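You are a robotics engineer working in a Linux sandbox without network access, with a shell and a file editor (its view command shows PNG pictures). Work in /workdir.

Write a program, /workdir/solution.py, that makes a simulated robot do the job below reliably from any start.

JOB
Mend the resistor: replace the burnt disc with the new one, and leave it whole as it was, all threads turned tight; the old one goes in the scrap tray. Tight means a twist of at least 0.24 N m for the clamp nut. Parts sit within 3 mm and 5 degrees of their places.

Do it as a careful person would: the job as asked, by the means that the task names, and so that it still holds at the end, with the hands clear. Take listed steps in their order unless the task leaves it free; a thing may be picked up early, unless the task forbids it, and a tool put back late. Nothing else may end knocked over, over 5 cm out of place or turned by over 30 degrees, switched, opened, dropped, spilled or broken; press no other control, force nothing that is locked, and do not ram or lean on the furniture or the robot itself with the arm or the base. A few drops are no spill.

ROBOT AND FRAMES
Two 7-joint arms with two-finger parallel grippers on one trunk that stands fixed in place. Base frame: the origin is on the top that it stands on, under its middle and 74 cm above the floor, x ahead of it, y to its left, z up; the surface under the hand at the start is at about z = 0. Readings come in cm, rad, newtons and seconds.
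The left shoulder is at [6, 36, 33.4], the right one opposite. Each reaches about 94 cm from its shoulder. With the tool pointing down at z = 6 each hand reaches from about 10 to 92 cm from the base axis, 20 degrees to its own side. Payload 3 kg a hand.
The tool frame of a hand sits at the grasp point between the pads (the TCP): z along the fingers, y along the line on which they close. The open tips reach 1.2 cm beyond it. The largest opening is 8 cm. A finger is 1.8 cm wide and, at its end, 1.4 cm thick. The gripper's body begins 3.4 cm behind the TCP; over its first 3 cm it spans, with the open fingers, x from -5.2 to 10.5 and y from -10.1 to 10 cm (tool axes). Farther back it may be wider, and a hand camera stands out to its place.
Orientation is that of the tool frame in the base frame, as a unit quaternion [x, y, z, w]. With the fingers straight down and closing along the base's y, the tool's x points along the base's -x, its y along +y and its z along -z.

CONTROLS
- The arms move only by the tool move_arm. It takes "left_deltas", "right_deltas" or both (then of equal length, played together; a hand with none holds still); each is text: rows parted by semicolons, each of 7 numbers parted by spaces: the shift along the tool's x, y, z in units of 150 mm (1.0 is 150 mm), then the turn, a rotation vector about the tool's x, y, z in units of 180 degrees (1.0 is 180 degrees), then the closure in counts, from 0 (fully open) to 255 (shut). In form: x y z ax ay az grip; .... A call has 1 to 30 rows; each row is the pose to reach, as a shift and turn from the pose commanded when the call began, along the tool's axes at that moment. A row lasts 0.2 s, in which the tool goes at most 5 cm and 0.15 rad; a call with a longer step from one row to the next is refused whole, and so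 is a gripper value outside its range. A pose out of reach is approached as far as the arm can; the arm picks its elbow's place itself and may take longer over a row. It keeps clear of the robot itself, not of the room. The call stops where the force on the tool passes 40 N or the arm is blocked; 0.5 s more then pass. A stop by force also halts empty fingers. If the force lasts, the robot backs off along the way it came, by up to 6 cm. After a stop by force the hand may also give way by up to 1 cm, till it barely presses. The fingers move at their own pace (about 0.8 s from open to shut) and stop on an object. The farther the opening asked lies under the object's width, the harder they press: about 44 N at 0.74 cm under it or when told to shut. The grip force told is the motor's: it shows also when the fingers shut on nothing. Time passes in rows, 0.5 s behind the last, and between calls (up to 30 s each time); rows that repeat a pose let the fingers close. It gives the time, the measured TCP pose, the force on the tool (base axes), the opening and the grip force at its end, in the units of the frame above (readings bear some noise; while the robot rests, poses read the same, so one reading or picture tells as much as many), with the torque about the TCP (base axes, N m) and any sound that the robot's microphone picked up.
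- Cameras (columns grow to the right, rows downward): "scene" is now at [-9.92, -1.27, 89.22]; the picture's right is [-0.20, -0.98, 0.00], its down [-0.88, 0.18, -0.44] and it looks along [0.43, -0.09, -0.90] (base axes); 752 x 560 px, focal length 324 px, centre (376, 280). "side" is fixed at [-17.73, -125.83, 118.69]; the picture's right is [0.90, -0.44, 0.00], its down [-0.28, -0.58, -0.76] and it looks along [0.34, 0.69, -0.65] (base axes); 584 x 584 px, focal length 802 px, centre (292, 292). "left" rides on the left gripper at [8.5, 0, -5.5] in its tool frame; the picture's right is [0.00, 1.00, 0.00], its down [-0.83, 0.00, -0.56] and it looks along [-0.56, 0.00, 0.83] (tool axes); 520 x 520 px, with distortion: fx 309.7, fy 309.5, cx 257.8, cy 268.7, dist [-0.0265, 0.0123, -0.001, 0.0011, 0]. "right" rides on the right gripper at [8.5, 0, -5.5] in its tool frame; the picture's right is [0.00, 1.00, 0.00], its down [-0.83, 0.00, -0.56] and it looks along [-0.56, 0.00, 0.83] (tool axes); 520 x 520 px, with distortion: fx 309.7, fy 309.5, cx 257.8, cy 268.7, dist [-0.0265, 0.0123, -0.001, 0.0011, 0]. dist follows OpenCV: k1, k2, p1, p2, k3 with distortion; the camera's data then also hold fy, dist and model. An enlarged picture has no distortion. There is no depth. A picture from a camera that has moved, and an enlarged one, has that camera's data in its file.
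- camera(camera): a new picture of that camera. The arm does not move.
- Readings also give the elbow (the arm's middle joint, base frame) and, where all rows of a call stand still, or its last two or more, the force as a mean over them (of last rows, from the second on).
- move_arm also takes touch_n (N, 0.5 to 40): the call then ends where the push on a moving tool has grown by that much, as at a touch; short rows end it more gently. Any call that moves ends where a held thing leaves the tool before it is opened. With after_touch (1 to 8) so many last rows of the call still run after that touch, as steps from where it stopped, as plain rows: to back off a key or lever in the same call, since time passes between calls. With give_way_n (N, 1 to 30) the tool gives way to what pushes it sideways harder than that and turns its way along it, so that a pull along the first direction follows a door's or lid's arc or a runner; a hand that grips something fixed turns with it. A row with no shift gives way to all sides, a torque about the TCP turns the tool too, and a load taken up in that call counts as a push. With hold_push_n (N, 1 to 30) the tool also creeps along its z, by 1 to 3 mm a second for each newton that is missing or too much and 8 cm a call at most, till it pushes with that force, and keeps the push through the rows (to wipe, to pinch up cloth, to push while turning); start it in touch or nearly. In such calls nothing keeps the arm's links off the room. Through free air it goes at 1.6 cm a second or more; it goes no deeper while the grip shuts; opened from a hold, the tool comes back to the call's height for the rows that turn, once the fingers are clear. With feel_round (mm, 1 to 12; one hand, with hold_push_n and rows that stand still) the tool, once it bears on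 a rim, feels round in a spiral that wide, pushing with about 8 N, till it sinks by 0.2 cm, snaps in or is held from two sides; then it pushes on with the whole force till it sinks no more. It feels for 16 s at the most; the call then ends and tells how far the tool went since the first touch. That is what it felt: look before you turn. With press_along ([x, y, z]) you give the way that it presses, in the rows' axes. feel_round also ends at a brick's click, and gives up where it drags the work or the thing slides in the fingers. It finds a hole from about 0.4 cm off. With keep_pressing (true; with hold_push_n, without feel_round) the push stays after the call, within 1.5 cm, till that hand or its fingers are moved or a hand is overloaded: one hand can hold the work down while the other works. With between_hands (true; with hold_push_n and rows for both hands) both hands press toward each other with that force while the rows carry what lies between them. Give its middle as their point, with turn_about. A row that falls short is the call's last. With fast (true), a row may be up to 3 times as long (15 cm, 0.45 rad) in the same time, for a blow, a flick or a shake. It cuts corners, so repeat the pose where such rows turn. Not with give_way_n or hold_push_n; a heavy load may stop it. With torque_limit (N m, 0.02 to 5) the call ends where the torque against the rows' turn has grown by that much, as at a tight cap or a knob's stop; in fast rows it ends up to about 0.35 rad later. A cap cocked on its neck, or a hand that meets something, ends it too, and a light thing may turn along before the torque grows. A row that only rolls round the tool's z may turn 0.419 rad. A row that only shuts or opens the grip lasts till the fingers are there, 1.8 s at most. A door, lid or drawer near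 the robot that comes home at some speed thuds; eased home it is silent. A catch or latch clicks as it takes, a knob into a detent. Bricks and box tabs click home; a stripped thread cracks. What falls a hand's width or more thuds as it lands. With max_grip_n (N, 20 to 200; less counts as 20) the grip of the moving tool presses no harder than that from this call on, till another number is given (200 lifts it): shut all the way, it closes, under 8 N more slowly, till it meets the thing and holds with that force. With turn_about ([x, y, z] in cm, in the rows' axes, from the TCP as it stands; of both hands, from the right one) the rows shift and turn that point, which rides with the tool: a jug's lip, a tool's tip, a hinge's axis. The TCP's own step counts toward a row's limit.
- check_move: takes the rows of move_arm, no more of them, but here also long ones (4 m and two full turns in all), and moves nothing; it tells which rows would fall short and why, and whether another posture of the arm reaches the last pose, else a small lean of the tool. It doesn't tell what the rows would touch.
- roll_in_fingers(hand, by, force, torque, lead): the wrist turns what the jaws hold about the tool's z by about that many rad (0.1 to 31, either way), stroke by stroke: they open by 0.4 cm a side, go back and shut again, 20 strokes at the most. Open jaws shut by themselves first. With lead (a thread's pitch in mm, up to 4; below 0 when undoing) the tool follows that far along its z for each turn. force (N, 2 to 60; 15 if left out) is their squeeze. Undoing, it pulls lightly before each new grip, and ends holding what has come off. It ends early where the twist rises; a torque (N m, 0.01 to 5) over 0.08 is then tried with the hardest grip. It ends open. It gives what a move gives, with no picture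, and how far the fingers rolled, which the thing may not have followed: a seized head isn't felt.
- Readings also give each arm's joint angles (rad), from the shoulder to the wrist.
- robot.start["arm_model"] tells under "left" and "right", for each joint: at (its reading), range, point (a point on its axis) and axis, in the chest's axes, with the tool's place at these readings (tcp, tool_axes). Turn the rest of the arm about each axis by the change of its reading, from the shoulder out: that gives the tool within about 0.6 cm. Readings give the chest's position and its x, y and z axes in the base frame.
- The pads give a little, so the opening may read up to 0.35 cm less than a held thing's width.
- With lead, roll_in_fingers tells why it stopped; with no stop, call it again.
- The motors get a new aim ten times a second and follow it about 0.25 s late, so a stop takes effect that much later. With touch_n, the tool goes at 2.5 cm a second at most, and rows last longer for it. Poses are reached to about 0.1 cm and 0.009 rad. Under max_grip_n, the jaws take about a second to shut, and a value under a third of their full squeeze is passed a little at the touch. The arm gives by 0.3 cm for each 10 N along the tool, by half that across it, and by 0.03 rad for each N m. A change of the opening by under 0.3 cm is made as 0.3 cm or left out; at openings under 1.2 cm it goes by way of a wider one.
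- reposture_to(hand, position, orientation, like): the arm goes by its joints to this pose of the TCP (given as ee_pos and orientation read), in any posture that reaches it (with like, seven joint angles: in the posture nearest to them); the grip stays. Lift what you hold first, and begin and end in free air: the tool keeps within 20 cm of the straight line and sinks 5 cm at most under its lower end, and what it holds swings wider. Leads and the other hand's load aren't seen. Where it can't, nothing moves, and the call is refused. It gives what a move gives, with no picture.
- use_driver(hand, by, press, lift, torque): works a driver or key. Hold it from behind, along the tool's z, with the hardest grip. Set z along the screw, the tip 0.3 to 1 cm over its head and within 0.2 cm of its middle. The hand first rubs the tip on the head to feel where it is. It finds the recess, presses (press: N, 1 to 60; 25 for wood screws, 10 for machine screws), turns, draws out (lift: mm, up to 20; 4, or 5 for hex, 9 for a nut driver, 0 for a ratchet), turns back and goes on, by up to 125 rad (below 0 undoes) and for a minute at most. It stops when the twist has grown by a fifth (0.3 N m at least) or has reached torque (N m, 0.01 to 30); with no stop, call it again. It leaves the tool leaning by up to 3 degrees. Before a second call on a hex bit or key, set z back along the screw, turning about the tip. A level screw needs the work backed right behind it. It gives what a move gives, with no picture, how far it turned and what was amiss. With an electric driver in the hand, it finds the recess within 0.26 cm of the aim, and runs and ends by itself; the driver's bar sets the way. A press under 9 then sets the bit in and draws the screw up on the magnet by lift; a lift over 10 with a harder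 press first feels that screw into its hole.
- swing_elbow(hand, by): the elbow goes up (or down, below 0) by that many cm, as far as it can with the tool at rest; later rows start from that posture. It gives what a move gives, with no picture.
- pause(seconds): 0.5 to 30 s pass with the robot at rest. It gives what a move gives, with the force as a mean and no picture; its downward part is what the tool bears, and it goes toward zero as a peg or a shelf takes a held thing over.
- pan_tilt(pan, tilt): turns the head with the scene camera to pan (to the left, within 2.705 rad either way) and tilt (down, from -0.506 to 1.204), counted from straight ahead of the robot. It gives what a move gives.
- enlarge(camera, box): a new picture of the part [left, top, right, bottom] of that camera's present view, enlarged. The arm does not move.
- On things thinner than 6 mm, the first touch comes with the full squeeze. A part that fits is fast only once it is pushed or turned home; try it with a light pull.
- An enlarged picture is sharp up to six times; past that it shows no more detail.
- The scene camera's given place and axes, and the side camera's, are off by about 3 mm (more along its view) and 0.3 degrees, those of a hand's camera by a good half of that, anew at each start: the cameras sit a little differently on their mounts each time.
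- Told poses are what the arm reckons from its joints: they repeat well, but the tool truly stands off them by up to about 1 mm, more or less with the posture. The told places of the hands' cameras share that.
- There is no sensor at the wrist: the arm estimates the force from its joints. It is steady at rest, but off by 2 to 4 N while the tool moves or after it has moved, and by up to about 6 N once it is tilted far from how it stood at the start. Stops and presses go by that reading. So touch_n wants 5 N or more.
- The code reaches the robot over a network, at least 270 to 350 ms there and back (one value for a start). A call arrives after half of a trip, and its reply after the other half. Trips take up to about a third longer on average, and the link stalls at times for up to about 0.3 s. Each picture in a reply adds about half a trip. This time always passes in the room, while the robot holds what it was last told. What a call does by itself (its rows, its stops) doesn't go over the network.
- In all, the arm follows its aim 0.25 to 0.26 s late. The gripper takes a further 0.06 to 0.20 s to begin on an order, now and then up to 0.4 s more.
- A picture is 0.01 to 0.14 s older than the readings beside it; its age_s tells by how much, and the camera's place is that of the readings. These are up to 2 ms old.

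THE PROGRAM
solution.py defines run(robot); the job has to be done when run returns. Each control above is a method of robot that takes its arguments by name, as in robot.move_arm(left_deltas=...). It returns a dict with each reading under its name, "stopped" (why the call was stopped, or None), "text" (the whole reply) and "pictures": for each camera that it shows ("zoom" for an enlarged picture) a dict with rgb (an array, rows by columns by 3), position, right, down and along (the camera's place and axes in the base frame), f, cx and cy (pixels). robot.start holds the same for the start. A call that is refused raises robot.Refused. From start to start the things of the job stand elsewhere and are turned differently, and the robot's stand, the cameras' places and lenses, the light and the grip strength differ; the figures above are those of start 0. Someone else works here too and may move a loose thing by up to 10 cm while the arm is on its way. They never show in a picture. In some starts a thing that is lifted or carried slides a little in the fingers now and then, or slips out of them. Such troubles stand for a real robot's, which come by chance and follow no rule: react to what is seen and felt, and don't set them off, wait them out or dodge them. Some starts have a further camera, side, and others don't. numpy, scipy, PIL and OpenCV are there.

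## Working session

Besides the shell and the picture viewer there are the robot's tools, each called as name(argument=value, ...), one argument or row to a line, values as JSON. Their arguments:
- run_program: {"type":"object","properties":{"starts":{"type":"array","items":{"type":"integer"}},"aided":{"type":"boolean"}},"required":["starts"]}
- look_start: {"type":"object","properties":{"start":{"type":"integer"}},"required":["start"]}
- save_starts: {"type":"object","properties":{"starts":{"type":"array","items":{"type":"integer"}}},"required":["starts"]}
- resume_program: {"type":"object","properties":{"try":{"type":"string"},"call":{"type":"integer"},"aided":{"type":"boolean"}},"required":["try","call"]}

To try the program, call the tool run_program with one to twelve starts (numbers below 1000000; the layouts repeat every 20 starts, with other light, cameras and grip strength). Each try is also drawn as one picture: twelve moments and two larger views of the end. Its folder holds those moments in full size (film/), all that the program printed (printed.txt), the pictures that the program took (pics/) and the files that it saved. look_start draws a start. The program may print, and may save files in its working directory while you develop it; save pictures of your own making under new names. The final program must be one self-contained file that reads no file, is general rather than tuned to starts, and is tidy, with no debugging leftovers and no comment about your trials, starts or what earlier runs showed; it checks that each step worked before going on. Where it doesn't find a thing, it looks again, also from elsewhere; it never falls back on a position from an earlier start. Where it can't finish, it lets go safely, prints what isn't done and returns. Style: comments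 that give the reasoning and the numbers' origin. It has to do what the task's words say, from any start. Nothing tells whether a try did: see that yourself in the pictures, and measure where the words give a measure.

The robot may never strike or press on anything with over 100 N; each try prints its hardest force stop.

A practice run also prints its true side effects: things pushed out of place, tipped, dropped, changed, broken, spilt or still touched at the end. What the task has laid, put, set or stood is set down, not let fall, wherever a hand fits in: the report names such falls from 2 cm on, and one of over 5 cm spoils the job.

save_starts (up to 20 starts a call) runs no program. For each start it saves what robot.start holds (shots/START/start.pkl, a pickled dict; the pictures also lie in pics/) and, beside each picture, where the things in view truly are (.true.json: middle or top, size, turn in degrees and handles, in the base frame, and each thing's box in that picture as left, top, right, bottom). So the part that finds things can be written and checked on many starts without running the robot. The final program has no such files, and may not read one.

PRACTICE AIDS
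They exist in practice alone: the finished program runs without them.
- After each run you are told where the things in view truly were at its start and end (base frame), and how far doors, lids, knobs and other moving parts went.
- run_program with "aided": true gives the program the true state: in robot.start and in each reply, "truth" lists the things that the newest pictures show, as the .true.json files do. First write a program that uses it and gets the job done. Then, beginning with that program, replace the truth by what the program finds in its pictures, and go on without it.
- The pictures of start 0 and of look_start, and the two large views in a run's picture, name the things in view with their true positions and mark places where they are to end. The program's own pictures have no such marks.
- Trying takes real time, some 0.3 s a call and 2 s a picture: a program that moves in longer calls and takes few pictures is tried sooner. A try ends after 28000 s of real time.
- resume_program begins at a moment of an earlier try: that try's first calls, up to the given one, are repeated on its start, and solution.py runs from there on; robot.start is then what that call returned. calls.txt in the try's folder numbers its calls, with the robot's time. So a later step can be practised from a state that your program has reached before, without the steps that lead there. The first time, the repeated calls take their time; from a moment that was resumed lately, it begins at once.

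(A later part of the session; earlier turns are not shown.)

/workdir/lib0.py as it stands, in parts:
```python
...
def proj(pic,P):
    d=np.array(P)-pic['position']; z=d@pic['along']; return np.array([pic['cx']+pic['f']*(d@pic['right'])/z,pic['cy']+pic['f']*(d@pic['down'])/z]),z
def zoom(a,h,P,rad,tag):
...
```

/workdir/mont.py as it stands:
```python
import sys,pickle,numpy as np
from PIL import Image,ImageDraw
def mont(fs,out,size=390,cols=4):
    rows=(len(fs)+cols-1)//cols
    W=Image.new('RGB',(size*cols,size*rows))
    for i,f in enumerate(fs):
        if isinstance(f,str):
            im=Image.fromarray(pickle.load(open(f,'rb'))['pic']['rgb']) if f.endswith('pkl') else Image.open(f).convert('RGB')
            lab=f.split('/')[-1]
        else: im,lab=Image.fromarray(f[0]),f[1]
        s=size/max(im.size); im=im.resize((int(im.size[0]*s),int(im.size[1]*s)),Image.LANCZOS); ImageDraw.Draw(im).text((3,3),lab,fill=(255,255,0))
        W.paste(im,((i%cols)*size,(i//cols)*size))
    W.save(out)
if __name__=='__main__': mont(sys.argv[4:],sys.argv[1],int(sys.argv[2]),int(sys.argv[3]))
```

View /workdir/tmp/a.png

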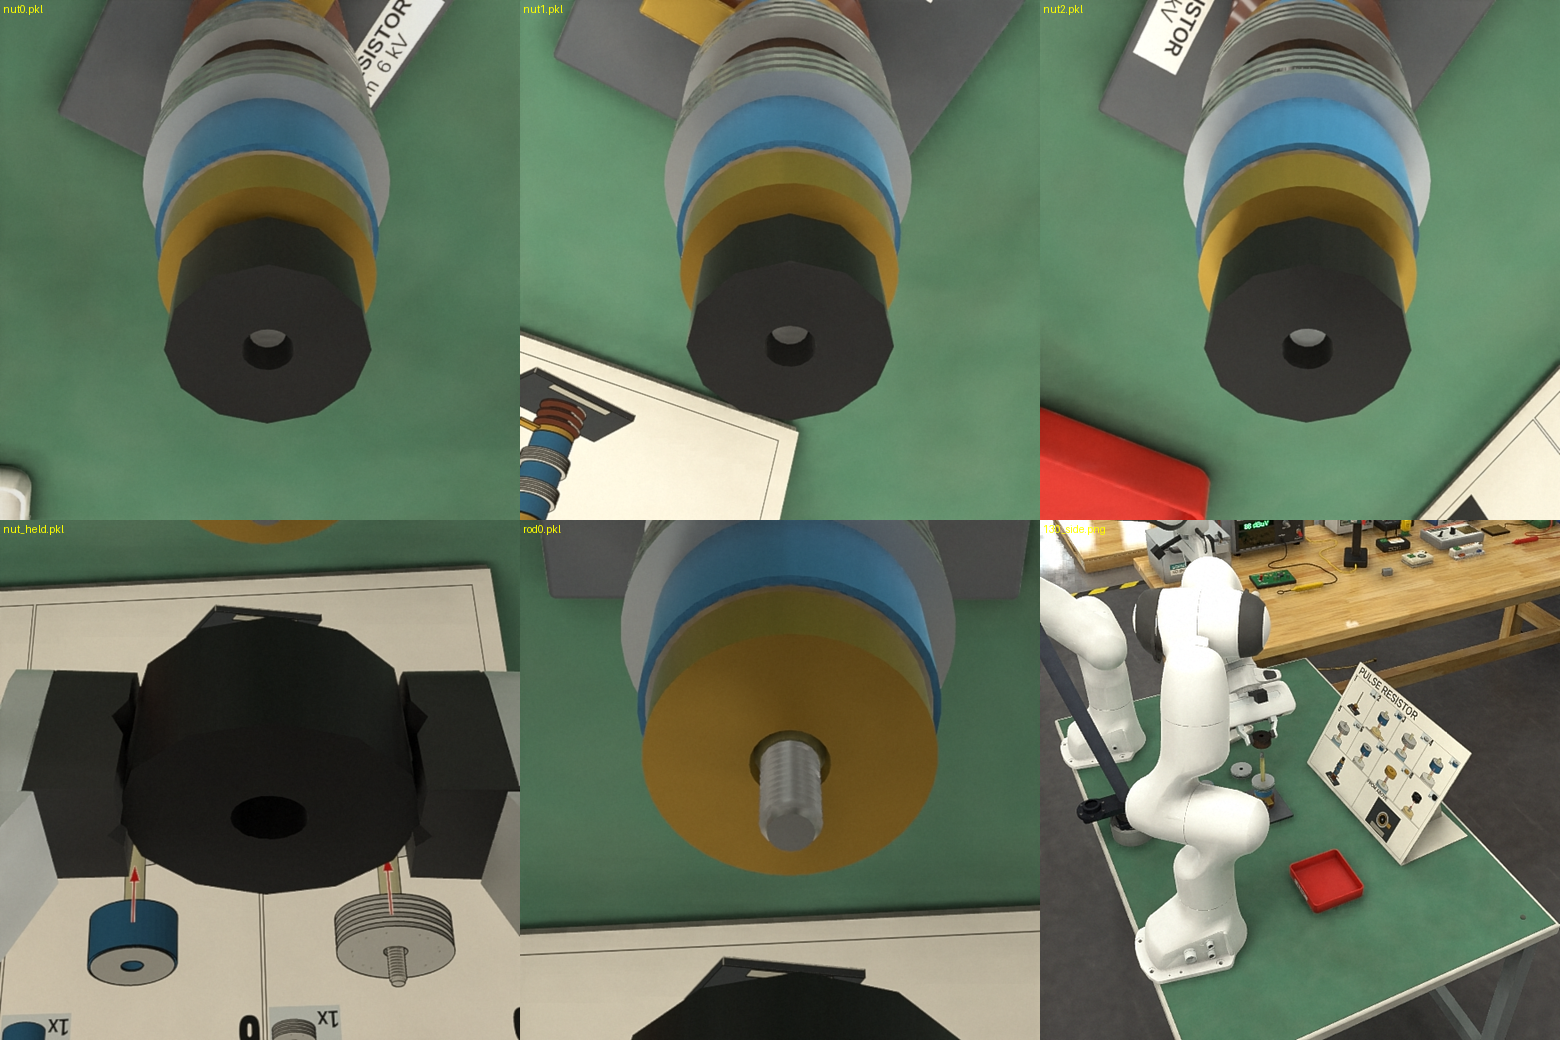

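```bash
mkdir -p /workdir/src; cd /workdir; cat > src/a_head.py <<'EOF'
"""Replace the burnt disc of the pulse resistor.

The nut is undone, the parts above the burnt disc are lifted off the rod and set on the mat, the
burnt disc goes into the scrap tray, and the new disc and the other parts go back in their order.
The head camera finds things to about a centimetre. The hand cameras then measure them to a few
tenths of a millimetre, by fitting each part's known outline to the edges in the picture.

Lengths are in cm, in the base frame. Angles of the tool (yaw, lean) are in degrees.
"""
from dataclasses import dataclass

import cv2
import numpy as np
from scipy.spatial.transform import Rotation

UP = np.array([0.0, 0.0, 1.0])


class Trouble(Exception):
    """A step did not work, and its own retries did not mend that."""


class Slipped(Exception):
    """The carried part is no longer between the fingers."""


# ----------------------------------------------------------------------------------------------
# The things of the job. Sizes are those of the parts, as measured in close-up pictures.
# ----------------------------------------------------------------------------------------------

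@dataclass(frozen=True)
class Kind:
    """A round part. Heights count from its underside."""
    radius: float
    height: float
    drums: tuple     # its solid body, as cylinders (radius, from height, to height)
    rings: tuple     # the circles that show as edges (radius, height)
    face: str        # colour of its flat faces
    side: str        # colour of its rim


BORE = 0.55
NUT = Kind(1.66, 1.9, ((1.0, 0.0, 0.5), (1.66, 0.5, 1.9)),      # a 12-sided knob on a collar
           ((1.66, 0.5), (1.66, 1.9), (0.41, 1.9)), "dark", "dark")
PLATE = Kind(2.0, 1.2, ((2.0, 0.0, 1.2),), ((2.0, 0.0), (2.0, 1.2), (BORE, 1.2)), "brass", "brass")
FIN = Kind(2.72, 1.4, ((2.72, 0.0, 1.4),), ((2.72, 0.0), (2.72, 1.4), (BORE, 1.4)), "grey", "any")
DISC_BODY = ((2.2, 0.1, 2.1), (2.1, 0.0, 2.2))                  # its edges are chamfered by 1 mm
DISC_EDGES = ((2.2, 0.1), (2.2, 2.1), (2.1, 2.2), (BORE, 2.2))
DISC = Kind(2.2, 2.2, DISC_BODY, DISC_EDGES, "grey", "blue")
BURNT = Kind(2.2, 2.2, DISC_BODY, DISC_EDGES, "dark", "dark")

SEAT = 5.0                                            # the stack begins this high, on the insulator
ROD_TOP = 17.1
ROD = ((0.5, SEAT, 15.1), (0.4, 15.1, ROD_TOP))       # a sleeve, then an M8 stud
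FOOT, TRAY, DISH = (10.0, 13.0, 1.0), (12.0, 13.0, 3.0), (12.0, 13.0, 1.6)   # depth, width, height
LEAFLET = (19.3, 42.0, 26.5)                          # it leans back by its depth over its height


def stack_shape(kinds):
    """The drums and rings of the rod with these parts on it, the lowest first."""
    drums, rings, z = list(ROD), [], SEAT
    for kind in kinds:
        drums += [(r, z + low, z + high) for r, low, high in kind.drums]
        rings += [(r, z + h) for r, h in kind.rings]
        z += kind.height
    return drums, rings


def unit(vector):
    return vector / np.linalg.norm(vector, axis=-1, keepdims=True)


def heading(degrees):
    return np.array([np.cos(np.radians(degrees)), np.sin(np.radians(degrees)), 0.0])


def flat(point):
    return np.array([point[0], point[1], 0.0])


def grid(reach, step):
    """Level offsets on a square grid, out to this reach."""
    line = np.arange(-round(reach / step), round(reach / step) + 1) * step
    x, y = np.meshgrid(line, line, indexing="ij")
    return np.stack([x.ravel(), y.ravel(), np.zeros(x.size)], axis=1)


EOF
cat > src/b_vision.py <<'EOF'
# ----------------------------------------------------------------------------------------------
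# Seeing
# ----------------------------------------------------------------------------------------------

class View:
    """An enlarged picture (these have no distortion) with its camera."""

    def __init__(self, picture, shift=0.0):
        self.rgb = np.asarray(picture["rgb"], np.float32)
        self.eye = np.asarray(picture["position"], float) + shift
        self.axes = np.array([picture["right"], picture["down"], picture["along"]], float)
        self.f = picture["f"]
        self.centre = np.array([picture["cx"], picture["cy"]]) - 0.5
        self.size = np.array(self.rgb.shape[1::-1])
        self._blurred = {}

    def pixels(self, points):
        local = (points - self.eye) @ self.axes.T
        return self.centre + self.f * local[..., :2] / np.maximum(local[..., 2:], 0.1)

    def scale(self, point):
        """Pixels per cm at this point."""
        return self.f / max((point - self.eye) @ self.axes[2], 1.0)

    def shows(self, pixels):
        return np.all((pixels >= 2) & (pixels <= self.size - 3), axis=-1)

    def read(self, image, pixels):
        column, row = np.moveaxis(np.clip(np.rint(pixels), 0, self.size - 1).astype(int), -1, 0)
        return image[row, column]

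    def tones(self, blur):
        """The blurred logarithm of the colours: its steps are the same in dim and bright light."""
        blur = round(max(blur, 1.0) * 2) / 2
        if blur not in self._blurred:
            self._blurred[blur] = cv2.GaussianBlur(np.log(self.rgb + 15), (0, 0), blur)
        return self._blurred[blur], blur


def has_colour(rgb, name):
    """Colour classes by channel ratios, with room for a colour cast of about 15 %."""
    r, g, b = np.moveaxis(np.asarray(rgb, float) + 4, -1, 0)
    top, low = np.maximum(np.maximum(r, g), b), np.minimum(np.minimum(r, g), b)
    mat = (g > 1.22 * r) & (g > 1.02 * b)
    return {"mat": mat,
            "red": r > 2.0 * g,
            "blue": (b > 1.3 * r) & (b > 1.02 * g),
            "brass": (r > 1.6 * b) & (g > 1.35 * b) & (r < 2.0 * g) & ~mat,
            "grey": (top < 1.45 * low) & (top > 60) & ~mat,
            "dark": top < 85,
            "any": top > 0}[name]


def frame_about(axis):
    """A rotation matrix whose third column is this axis."""
    first = unit(np.cross(np.eye(3)[np.argmin(np.abs(axis))], axis))
    return np.stack([first, np.cross(axis, first), axis], axis=1)


def in_sight(points, eye, drums):
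    """Which points no drum hides from the eye; all in the drums' own frame."""
    ray = eye - points
    rise = np.where(np.abs(ray[:, 2]) < 1e-6, 1e-6, ray[:, 2])
    nearest = -np.sum(points[:, :2] * ray[:, :2], 1) / (np.sum(ray[:, :2] ** 2, 1) + 1e-9)
    seen = np.ones(len(points), bool)
    for radius, low, high in drums:
        # The drum is shrunk by 0.2 mm, so that it does not hide the points on its own skin.
        ends = np.sort([(low + 0.02 - points[:, 2]) / rise, (high - 0.02 - points[:, 2]) / rise], 0)
        first, last = np.maximum(ends[0], 0), np.minimum(ends[1], 1)
        closest = points[:, :2] + np.clip(nearest, first, last)[:, None] * ray[:, :2]
        seen &= (first >= last) | (np.hypot(*closest.T) > radius - 0.02)
    return seen


def outline(shape, base, axis, eye, spacing=0.15):
    """Points and tangents along those edges of a round body that the eye can see."""
    drums, rings = shape
    frame = frame_about(axis)
    eye = (eye - base) @ frame
    points, tangents = [], []
    for radius, z in rings:
        a = np.linspace(0, 2 * np.pi, int(2 * np.pi * max(radius, 0.9) / spacing), endpoint=False)
        points.append(np.stack([radius * np.cos(a), radius * np.sin(a), np.full_like(a, z)], 1))
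        tangents.append(np.stack([-np.sin(a), np.cos(a), np.zeros_like(a)], 1))
    away, bearing = np.hypot(eye[0], eye[1]), np.arctan2(eye[1], eye[0])
    steepness = away / np.linalg.norm(eye - UP * rings[-1][1])
    for radius, low, high in drums:
        if away > radius + 1 and radius > 1:
            z = np.arange(low + 0.2, high - 0.15, spacing / steepness)
            for a in bearing + np.array([-1, 1]) * np.arccos(radius / away):
                points.append(np.outer(z, UP) + radius * np.array([np.cos(a), np.sin(a), 0]))
                tangents.append(np.tile(UP, (len(z), 1)))
    points, tangents = np.vstack(points), np.vstack(tangents)
    seen = in_sight(points, eye, drums)
    return base + points[seen] @ frame.T, tangents[seen] @ frame.T


def across_edge(view, points, tangents):
    along = unit(view.pixels(points + 0.01 * tangents) - view.pixels(points) + 1e-9)
    return np.stack([-along[:, 1], along[:, 0]], axis=1)


def edge_scores(view, shape, base, axis, offsets, step):
    """For each offset of the body, how well the picture's edges run along its outline (0 to 1)."""
    points, tangents = outline(shape, base, axis, view.eye, spacing=0.3)
    tones, blur = view.tones(0.6 * step * view.scale(points.mean(0)))
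    pixels = view.pixels(points + offsets[:, None])

    def step_along(direction):
        ahead, behind = (view.read(tones, pixels + s * blur * direction) for s in (1, -1))
        return np.linalg.norm(ahead - behind, axis=-1)

    # Busy print has steps in all directions; a true edge has none along itself.
    normal = across_edge(view, points, tangents)
    contrast = np.maximum(step_along(normal) - step_along(normal[:, ::-1] * [1, -1]), 0)
    shown = view.shows(pixels)
    return np.sum(shown * contrast / (contrast + 0.15), 1) / np.maximum(shown.sum(1), len(points) / 2)


def nearest_edges(view, pixels, normal, window):
    """How many pixels along each normal the likeliest edge lies, and whether there is one."""
    tones, blur = view.tones(window / 6)
    ticks = np.arange(-int(window) - 2, int(window) + 3)
    line = (pixels[:, None] + ticks[:, None] * normal[:, None]).astype(np.float32)
    profile = cv2.remap(tones, line, None, cv2.INTER_LINEAR, borderMode=cv2.BORDER_REPLICATE)
    slope = np.linalg.norm(np.gradient(profile, axis=1), axis=-1) * (blur + 1)
    before, here, after = slope[:, :-2], slope[:, 1:-1], slope[:, 2:]
    merit = (here >= before) * (here > after) * (here > 0.04) * here / (here + 0.1)
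    merit = merit * np.exp(-(ticks[1:-1] / window) ** 2)
    pick = np.arange(len(pixels)), merit.argmax(1)
    bend = before[pick] - 2 * here[pick] + after[pick] - 1e-9
    return ticks[1:-1][pick[1]] + 0.5 * (before[pick] - after[pick]) / bend, merit[pick] > 0


@dataclass
class Fit:
    base: np.ndarray      # middle of the underside
    axis: np.ndarray
    share: float          # of the outline that has an edge on it


def refine(view, shape, base, axis, height_doubt, hinge=None):
    """Draw the outline onto the picture's edges: robust least squares in a narrowing window.

    The body may shift freely in the level plane, by about height_doubt upward, and, where a hinge
    direction is given, tip about that.
    """
    start, tipped, top = base, 0.0, shape[1][-1][1]
    for window_cm in (0.25, 0.18, 0.12, 0.09, 0.06, 0.05, 0.04):
        points, tangents = outline(shape, base, axis, view.eye)
        shown = view.shows(view.pixels(points))
        if shown.sum() < 40:
            return Fit(base, axis, 0.0)
        points, tangents = points[shown], tangents[shown]
        pivot, pixels = base + top * axis, view.pixels(points)
        scale = view.scale(pivot)
        window = max(window_cm * scale, 2.0)
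        normal = across_edge(view, points, tangents)
        miss, found = nearest_edges(view, pixels, normal, window)
        motions = [*np.eye(3), np.zeros(3) if hinge is None else np.cross(hinge, points - pivot)]
        rates = np.stack([np.sum((view.pixels(points + 0.01 * m) - pixels) * normal, 1) / 0.01
                          for m in motions], axis=1)
        # Neighbouring edge points err together, so each counts as if it were 1 mm uncertain.
        prior = (0.1 * scale / np.array([5.0, 5.0, height_doubt, 0.15])) ** 2
        so_far, change = np.r_[base - start, tipped], np.zeros(4)
        for _ in range(4):
            weight = found / (1 + (3 * (miss - rates @ change) / window) ** 2) ** 2
            change = np.linalg.solve((rates.T * weight) @ rates + np.diag(prior),
                                     (rates.T * weight) @ miss - prior * so_far)
        if hinge is not None:
            axis, tipped = Rotation.from_rotvec(hinge * change[3]).apply(axis), tipped + change[3]
        base = pivot + change[:3] - top * axis
    on_edge = found & (np.abs(miss - rates @ change) < max(0.04 * scale, 1.0))
    return Fit(base, axis, on_edge.mean())


def colour_share(view, kind, fit):
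    """The share of a fitted part's visible skin that has the colours of its kind."""
    frame = frame_about(fit.axis)
    eye = (view.eye - fit.base) @ frame
    circle = np.array([heading(a) for a in range(0, 360, 10)])
    face = 0.7 * kind.radius * circle + UP * (kind.height if eye[2] > 0 else 0)
    side = kind.radius * circle + UP * (kind.height - 0.6)
    side = side[np.sum(unit(eye - side) * circle, 1) > 0.2]
    shares = [has_colour(view.read(view.rgb, view.pixels(fit.base + skin @ frame.T)), name).mean()
              for skin, name in ((face, kind.face), (side, kind.side)) if len(skin) > 3]
    return min(shares)


def fit_near(view, shape, base, reach, height_doubt=0.1, axis=UP):
    """The best fits of a body within reach of this place, the likeliest first."""
    step = 0.3
    tiles = grid(max(reach - 2, 0), 5.0)      # the outline changes little within one tile
    offsets = grid(min(reach, 2.4), step)
    peaks = []
    for tile in base + tiles:
        if view.shows(view.pixels(tile + axis * shape[1][-1][1])):
            scores = edge_scores(view, shape, tile, axis, offsets, step)
            for _ in range(2):
                best = offsets[scores.argmax()]
                peaks.append((scores.max(), tile + best))
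                scores = scores * (np.linalg.norm(offsets - best, axis=1) > 1.5 * step)
    peaks.sort(key=lambda peak: -peak[0])
    fits = [refine(view, shape, place, axis, height_doubt) for _, place in peaks[:3 + int(reach / 2)]]
    return sorted(fits, key=lambda fit: -fit.share)


EOF
cat > tv.py <<'EOF'
import pickle,sys,time
exec(open('src/a_head.py').read()+open('src/b_vision.py').read())
from mont import mont
np.set_printoptions(precision=3,suppress=True,linewidth=150)
def draw(v,shape,fit):
    im=v.rgb.astype(np.uint8).copy(); P,T=outline(shape,fit.base,fit.axis,v.eye)
    for u in v.pixels(P): cv2.circle(im,tuple(int(x) for x in np.rint(u)),1,(255,0,255),-1)
    return im
if __name__=='__main__':
    rng=np.random.default_rng(0); ims=[]
    full=[DISC,FIN,BURNT,FIN,DISC,PLATE,NUT]; S=np.array([31,-5.5,0])
    def go(f,shape,base,kind=None,hd=0.3,hinge=None):
        d=pickle.load(open(f,'rb')); v=View(d['pic']); out=[]
        t=time.time()
        for k in range(6):
            g=base+rng.uniform(-1,1,3)*[1,1,0.2]
            fit=fit_near(v,shape,g,1.8,hd)[0]
            if hinge: fit=refine(v,shape,fit.base,fit.axis,hd,d['R'][:,1])
            out.append(np.r_[fit.base-base,np.degrees(fit.axis[:2]),fit.share])
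        out=np.array(out); print('%-16s'%f.split('/')[-1],'mean',out.mean(0),'sd',out.std(0),'tool',out.mean(0)[:3]@d['R'],'col',kind and colour_share(v,kind,fit),'%.2fs'%((time.time()-t)/6))
        ims.append((draw(v,shape,fit),f.split('/')[-1]))
    for k in range(3): go(f'runs/005_start0/nut{k}.pkl',stack_shape(full),S)
    R='runs/006_start0/'
    for n,k in [('rod0',6),('plate_see',6),('plate_pre',6),('disc_see',5),('disc_pre',5),('fin_see',4),('fin_pre',4),('burnt_see',3),('burnt_pre',3)]: go(R+n+'.pkl',stack_shape(full[:k]),S)
    for n,K,b in [('nut',NUT,(20,-11.9,0)),('plate',PLATE,(20,-2.9,0)),('disc',DISC,(20,6.1,0)),('fin',FIN,(31,9.1,0))]: go(R+n+'_put.pkl',(K.drums,K.rings),np.array(b),K)
    for n,K,b in [('nut',NUT,(31,-5.5,21.4-.95)),('plate',PLATE,(31,-5.5,20.4)),('disc',DISC,(31,-5.4,19.2)),('fin',FIN,(31,-5.5,19.8)),('burnt',BURNT,(31,-5.5,19.6))]:
        go(R+n+'_held.pkl',(K.drums,K.rings),np.array(b),K); ims.pop(); go(R+n+'_held.pkl',(K.drums,K.rings),np.array(b),K,hinge=1)
    mont([ims[i] for i in (0,4,6,9,11,12,14,16,17,18,19,20)],'tmp/a.png',390,4)
EOF
python3 tv.py
```

```text
nut0.pkl         mean [ 0.023 -0.253  0.042  0.     0.     0.969] sd [0.002 0.003 0.009 0.    0.    0.002] tool [ 0.23   0.108 -0.042] col None 0.09s
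nut1.pkl         mean [-0.193 -0.093  0.005  0.     0.     0.918] sd [0.007 0.007 0.09  0.    0.    0.092] tool [ 0.214  0.015 -0.006] col None 0.08s
nut2.pkl         mean [-0.047  0.184  0.055  0.     0.     0.953] sd [0.002 0.004 0.009 0.    0.    0.002] tool [ 0.183  0.052 -0.057] col None 0.08s
rod0.pkl         mean [-0.198  0.026  0.046  0.     0.     0.993] sd [0.003 0.    0.005 0.    0.    0.001] tool [ 0.198  0.027 -0.046] col None 0.07s
plate_see.pkl    mean [-0.195  0.039  0.071  0.     0.     0.966] sd [0.001 0.    0.002 0.    0.    0.001] tool [ 0.195  0.04  -0.069] col None 0.07s
plate_pre.pkl    mean [-0.177  0.023  0.07   0.     0.     0.96 ] sd [0.002 0.    0.002 0.    0.    0.003] tool [ 0.176  0.022 -0.071] col None 0.07s
disc_see.pkl     mean [-0.165  0.028 -0.01   0.     0.     0.917] sd [0.065 0.024 0.061 0.    0.    0.129] tool [0.165 0.028 0.011] col None 0.06s
disc_pre.pkl     mean [-0.161  0.032  0.091  0.     0.     0.932] sd [0.003 0.001 0.004 0.    0.    0.003] tool [ 0.161  0.031 -0.091] col None 0.07s
fin_see.pkl      mean [-0.088 -0.068  0.078  0.     0.     0.997] sd [0.    0.001 0.01  0.    0.    0.004] tool [0.105 0.087 0.002] col None 0.03s
fin_pre.pkl      mean [-0.078 -0.091  0.153  0.     0.     1.   ] sd [0.    0.    0.002 0.    0.    0.   ] tool [ 0.176  0.077 -0.028] col None 0.03s
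burnt_see.pkl    mean [-0.077 -0.121  0.081  0.     0.     0.994] sd [0.    0.001 0.01  0.    0.    0.   ] tool [0.139 0.077 0.041] col None 0.03s
burnt_pre.pkl    mean [-0.069 -0.089  0.17   0.     0.     0.975] sd [0.001 0.    0.009 0.    0.    0.003] tool [ 0.188  0.069 -0.041] col None 0.04s
nut_put.pkl      mean [-0.205 -0.018  0.062  0.     0.     0.958] sd [0.029 0.004 0.044 0.    0.    0.027] tool [ 0.205 -0.019 -0.061] col 1.0 0.02s
plate_put.pkl    mean [-0.267 -0.003  0.123  0.     0.     0.994] sd [0.004 0.    0.006 0.    0.    0.   ] tool [ 0.267 -0.003 -0.123] col 1.0 0.02s
disc_put.pkl     mean [-0.135 -0.008  0.03   0.     0.     0.922] sd [0.004 0.    0.005 0.    0.    0.004] tool [ 0.135 -0.007 -0.03 ] col 1.0 0.03s
fin_put.pkl      mean [-0.078 -0.11   0.121  0.     0.     1.   ] sd [0.    0.001 0.005 0.    0.    0.   ] tool [0.163 0.078 0.006] col 1.0 0.02s
nut_held.pkl     mean [-0.142  0.02   0.083  0.     0.     0.951] sd [0.012 0.001 0.009 0.    0.    0.007] tool [ 0.142  0.022 -0.083] col 1.0 0.04s
nut_held.pkl     mean [-0.161  0.021  0.094  0.101  0.     0.969] sd [0.001 0.    0.001 0.006 0.    0.002] tool [ 0.161  0.023 -0.094] col 1.0 0.04s
plate_held.pkl   mean [-0.153 -0.016  0.145  0.     0.     0.988] sd [0.004 0.    0.004 0.    0.    0.   ] tool [ 0.152 -0.015 -0.145] col 1.0 0.03s
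plate_held.pkl   mean [-0.167 -0.016  0.153  0.188  0.001  0.988] sd [0.    0.    0.    0.001 0.    0.   ] tool [ 0.166 -0.015 -0.154] col 1.0 0.03s
disc_held.pkl    mean [-0.178  0.023  0.08   0.     0.     0.933] sd [0.014 0.001 0.009 0.    0.    0.037] tool [ 0.178  0.023 -0.081] col 1.0 0.03s
disc_held.pkl    mean [-0.229  0.024  0.103  0.466 -0.001  0.988] sd [0.001 0.    0.001 0.007 0.    0.   ] tool [ 0.229  0.023 -0.103] col 1.0 0.04s
fin_held.pkl     mean [-0.037 -0.049  0.13   0.     0.     1.   ] sd [0.    0.    0.002 0.    0.    0.   ] tool [ 0.131  0.037 -0.046] col 1.0 0.02s
fin_held.pkl     mean [-0.036 -0.053  0.134 -0.001  0.273  1.   ] sd [0.    0.    0.    0.    0.001 0.   ] tool [ 0.137  0.037 -0.046] col 1.0 0.03s
burnt_held.pkl   mean [-0.022 -0.053  0.194  0.     0.     0.992] sd [0.    0.003 0.017 0.    0.    0.003] tool [ 0.182  0.022 -0.084] col 1.0 0.03s
burnt_held.pkl   mean [-0.02  -0.015  0.231 -0.001 -1.031  0.999] sd [0.    0.011 0.014 0.    0.254 0.002] tool [ 0.186  0.02  -0.137] col 1.0 0.03s
```

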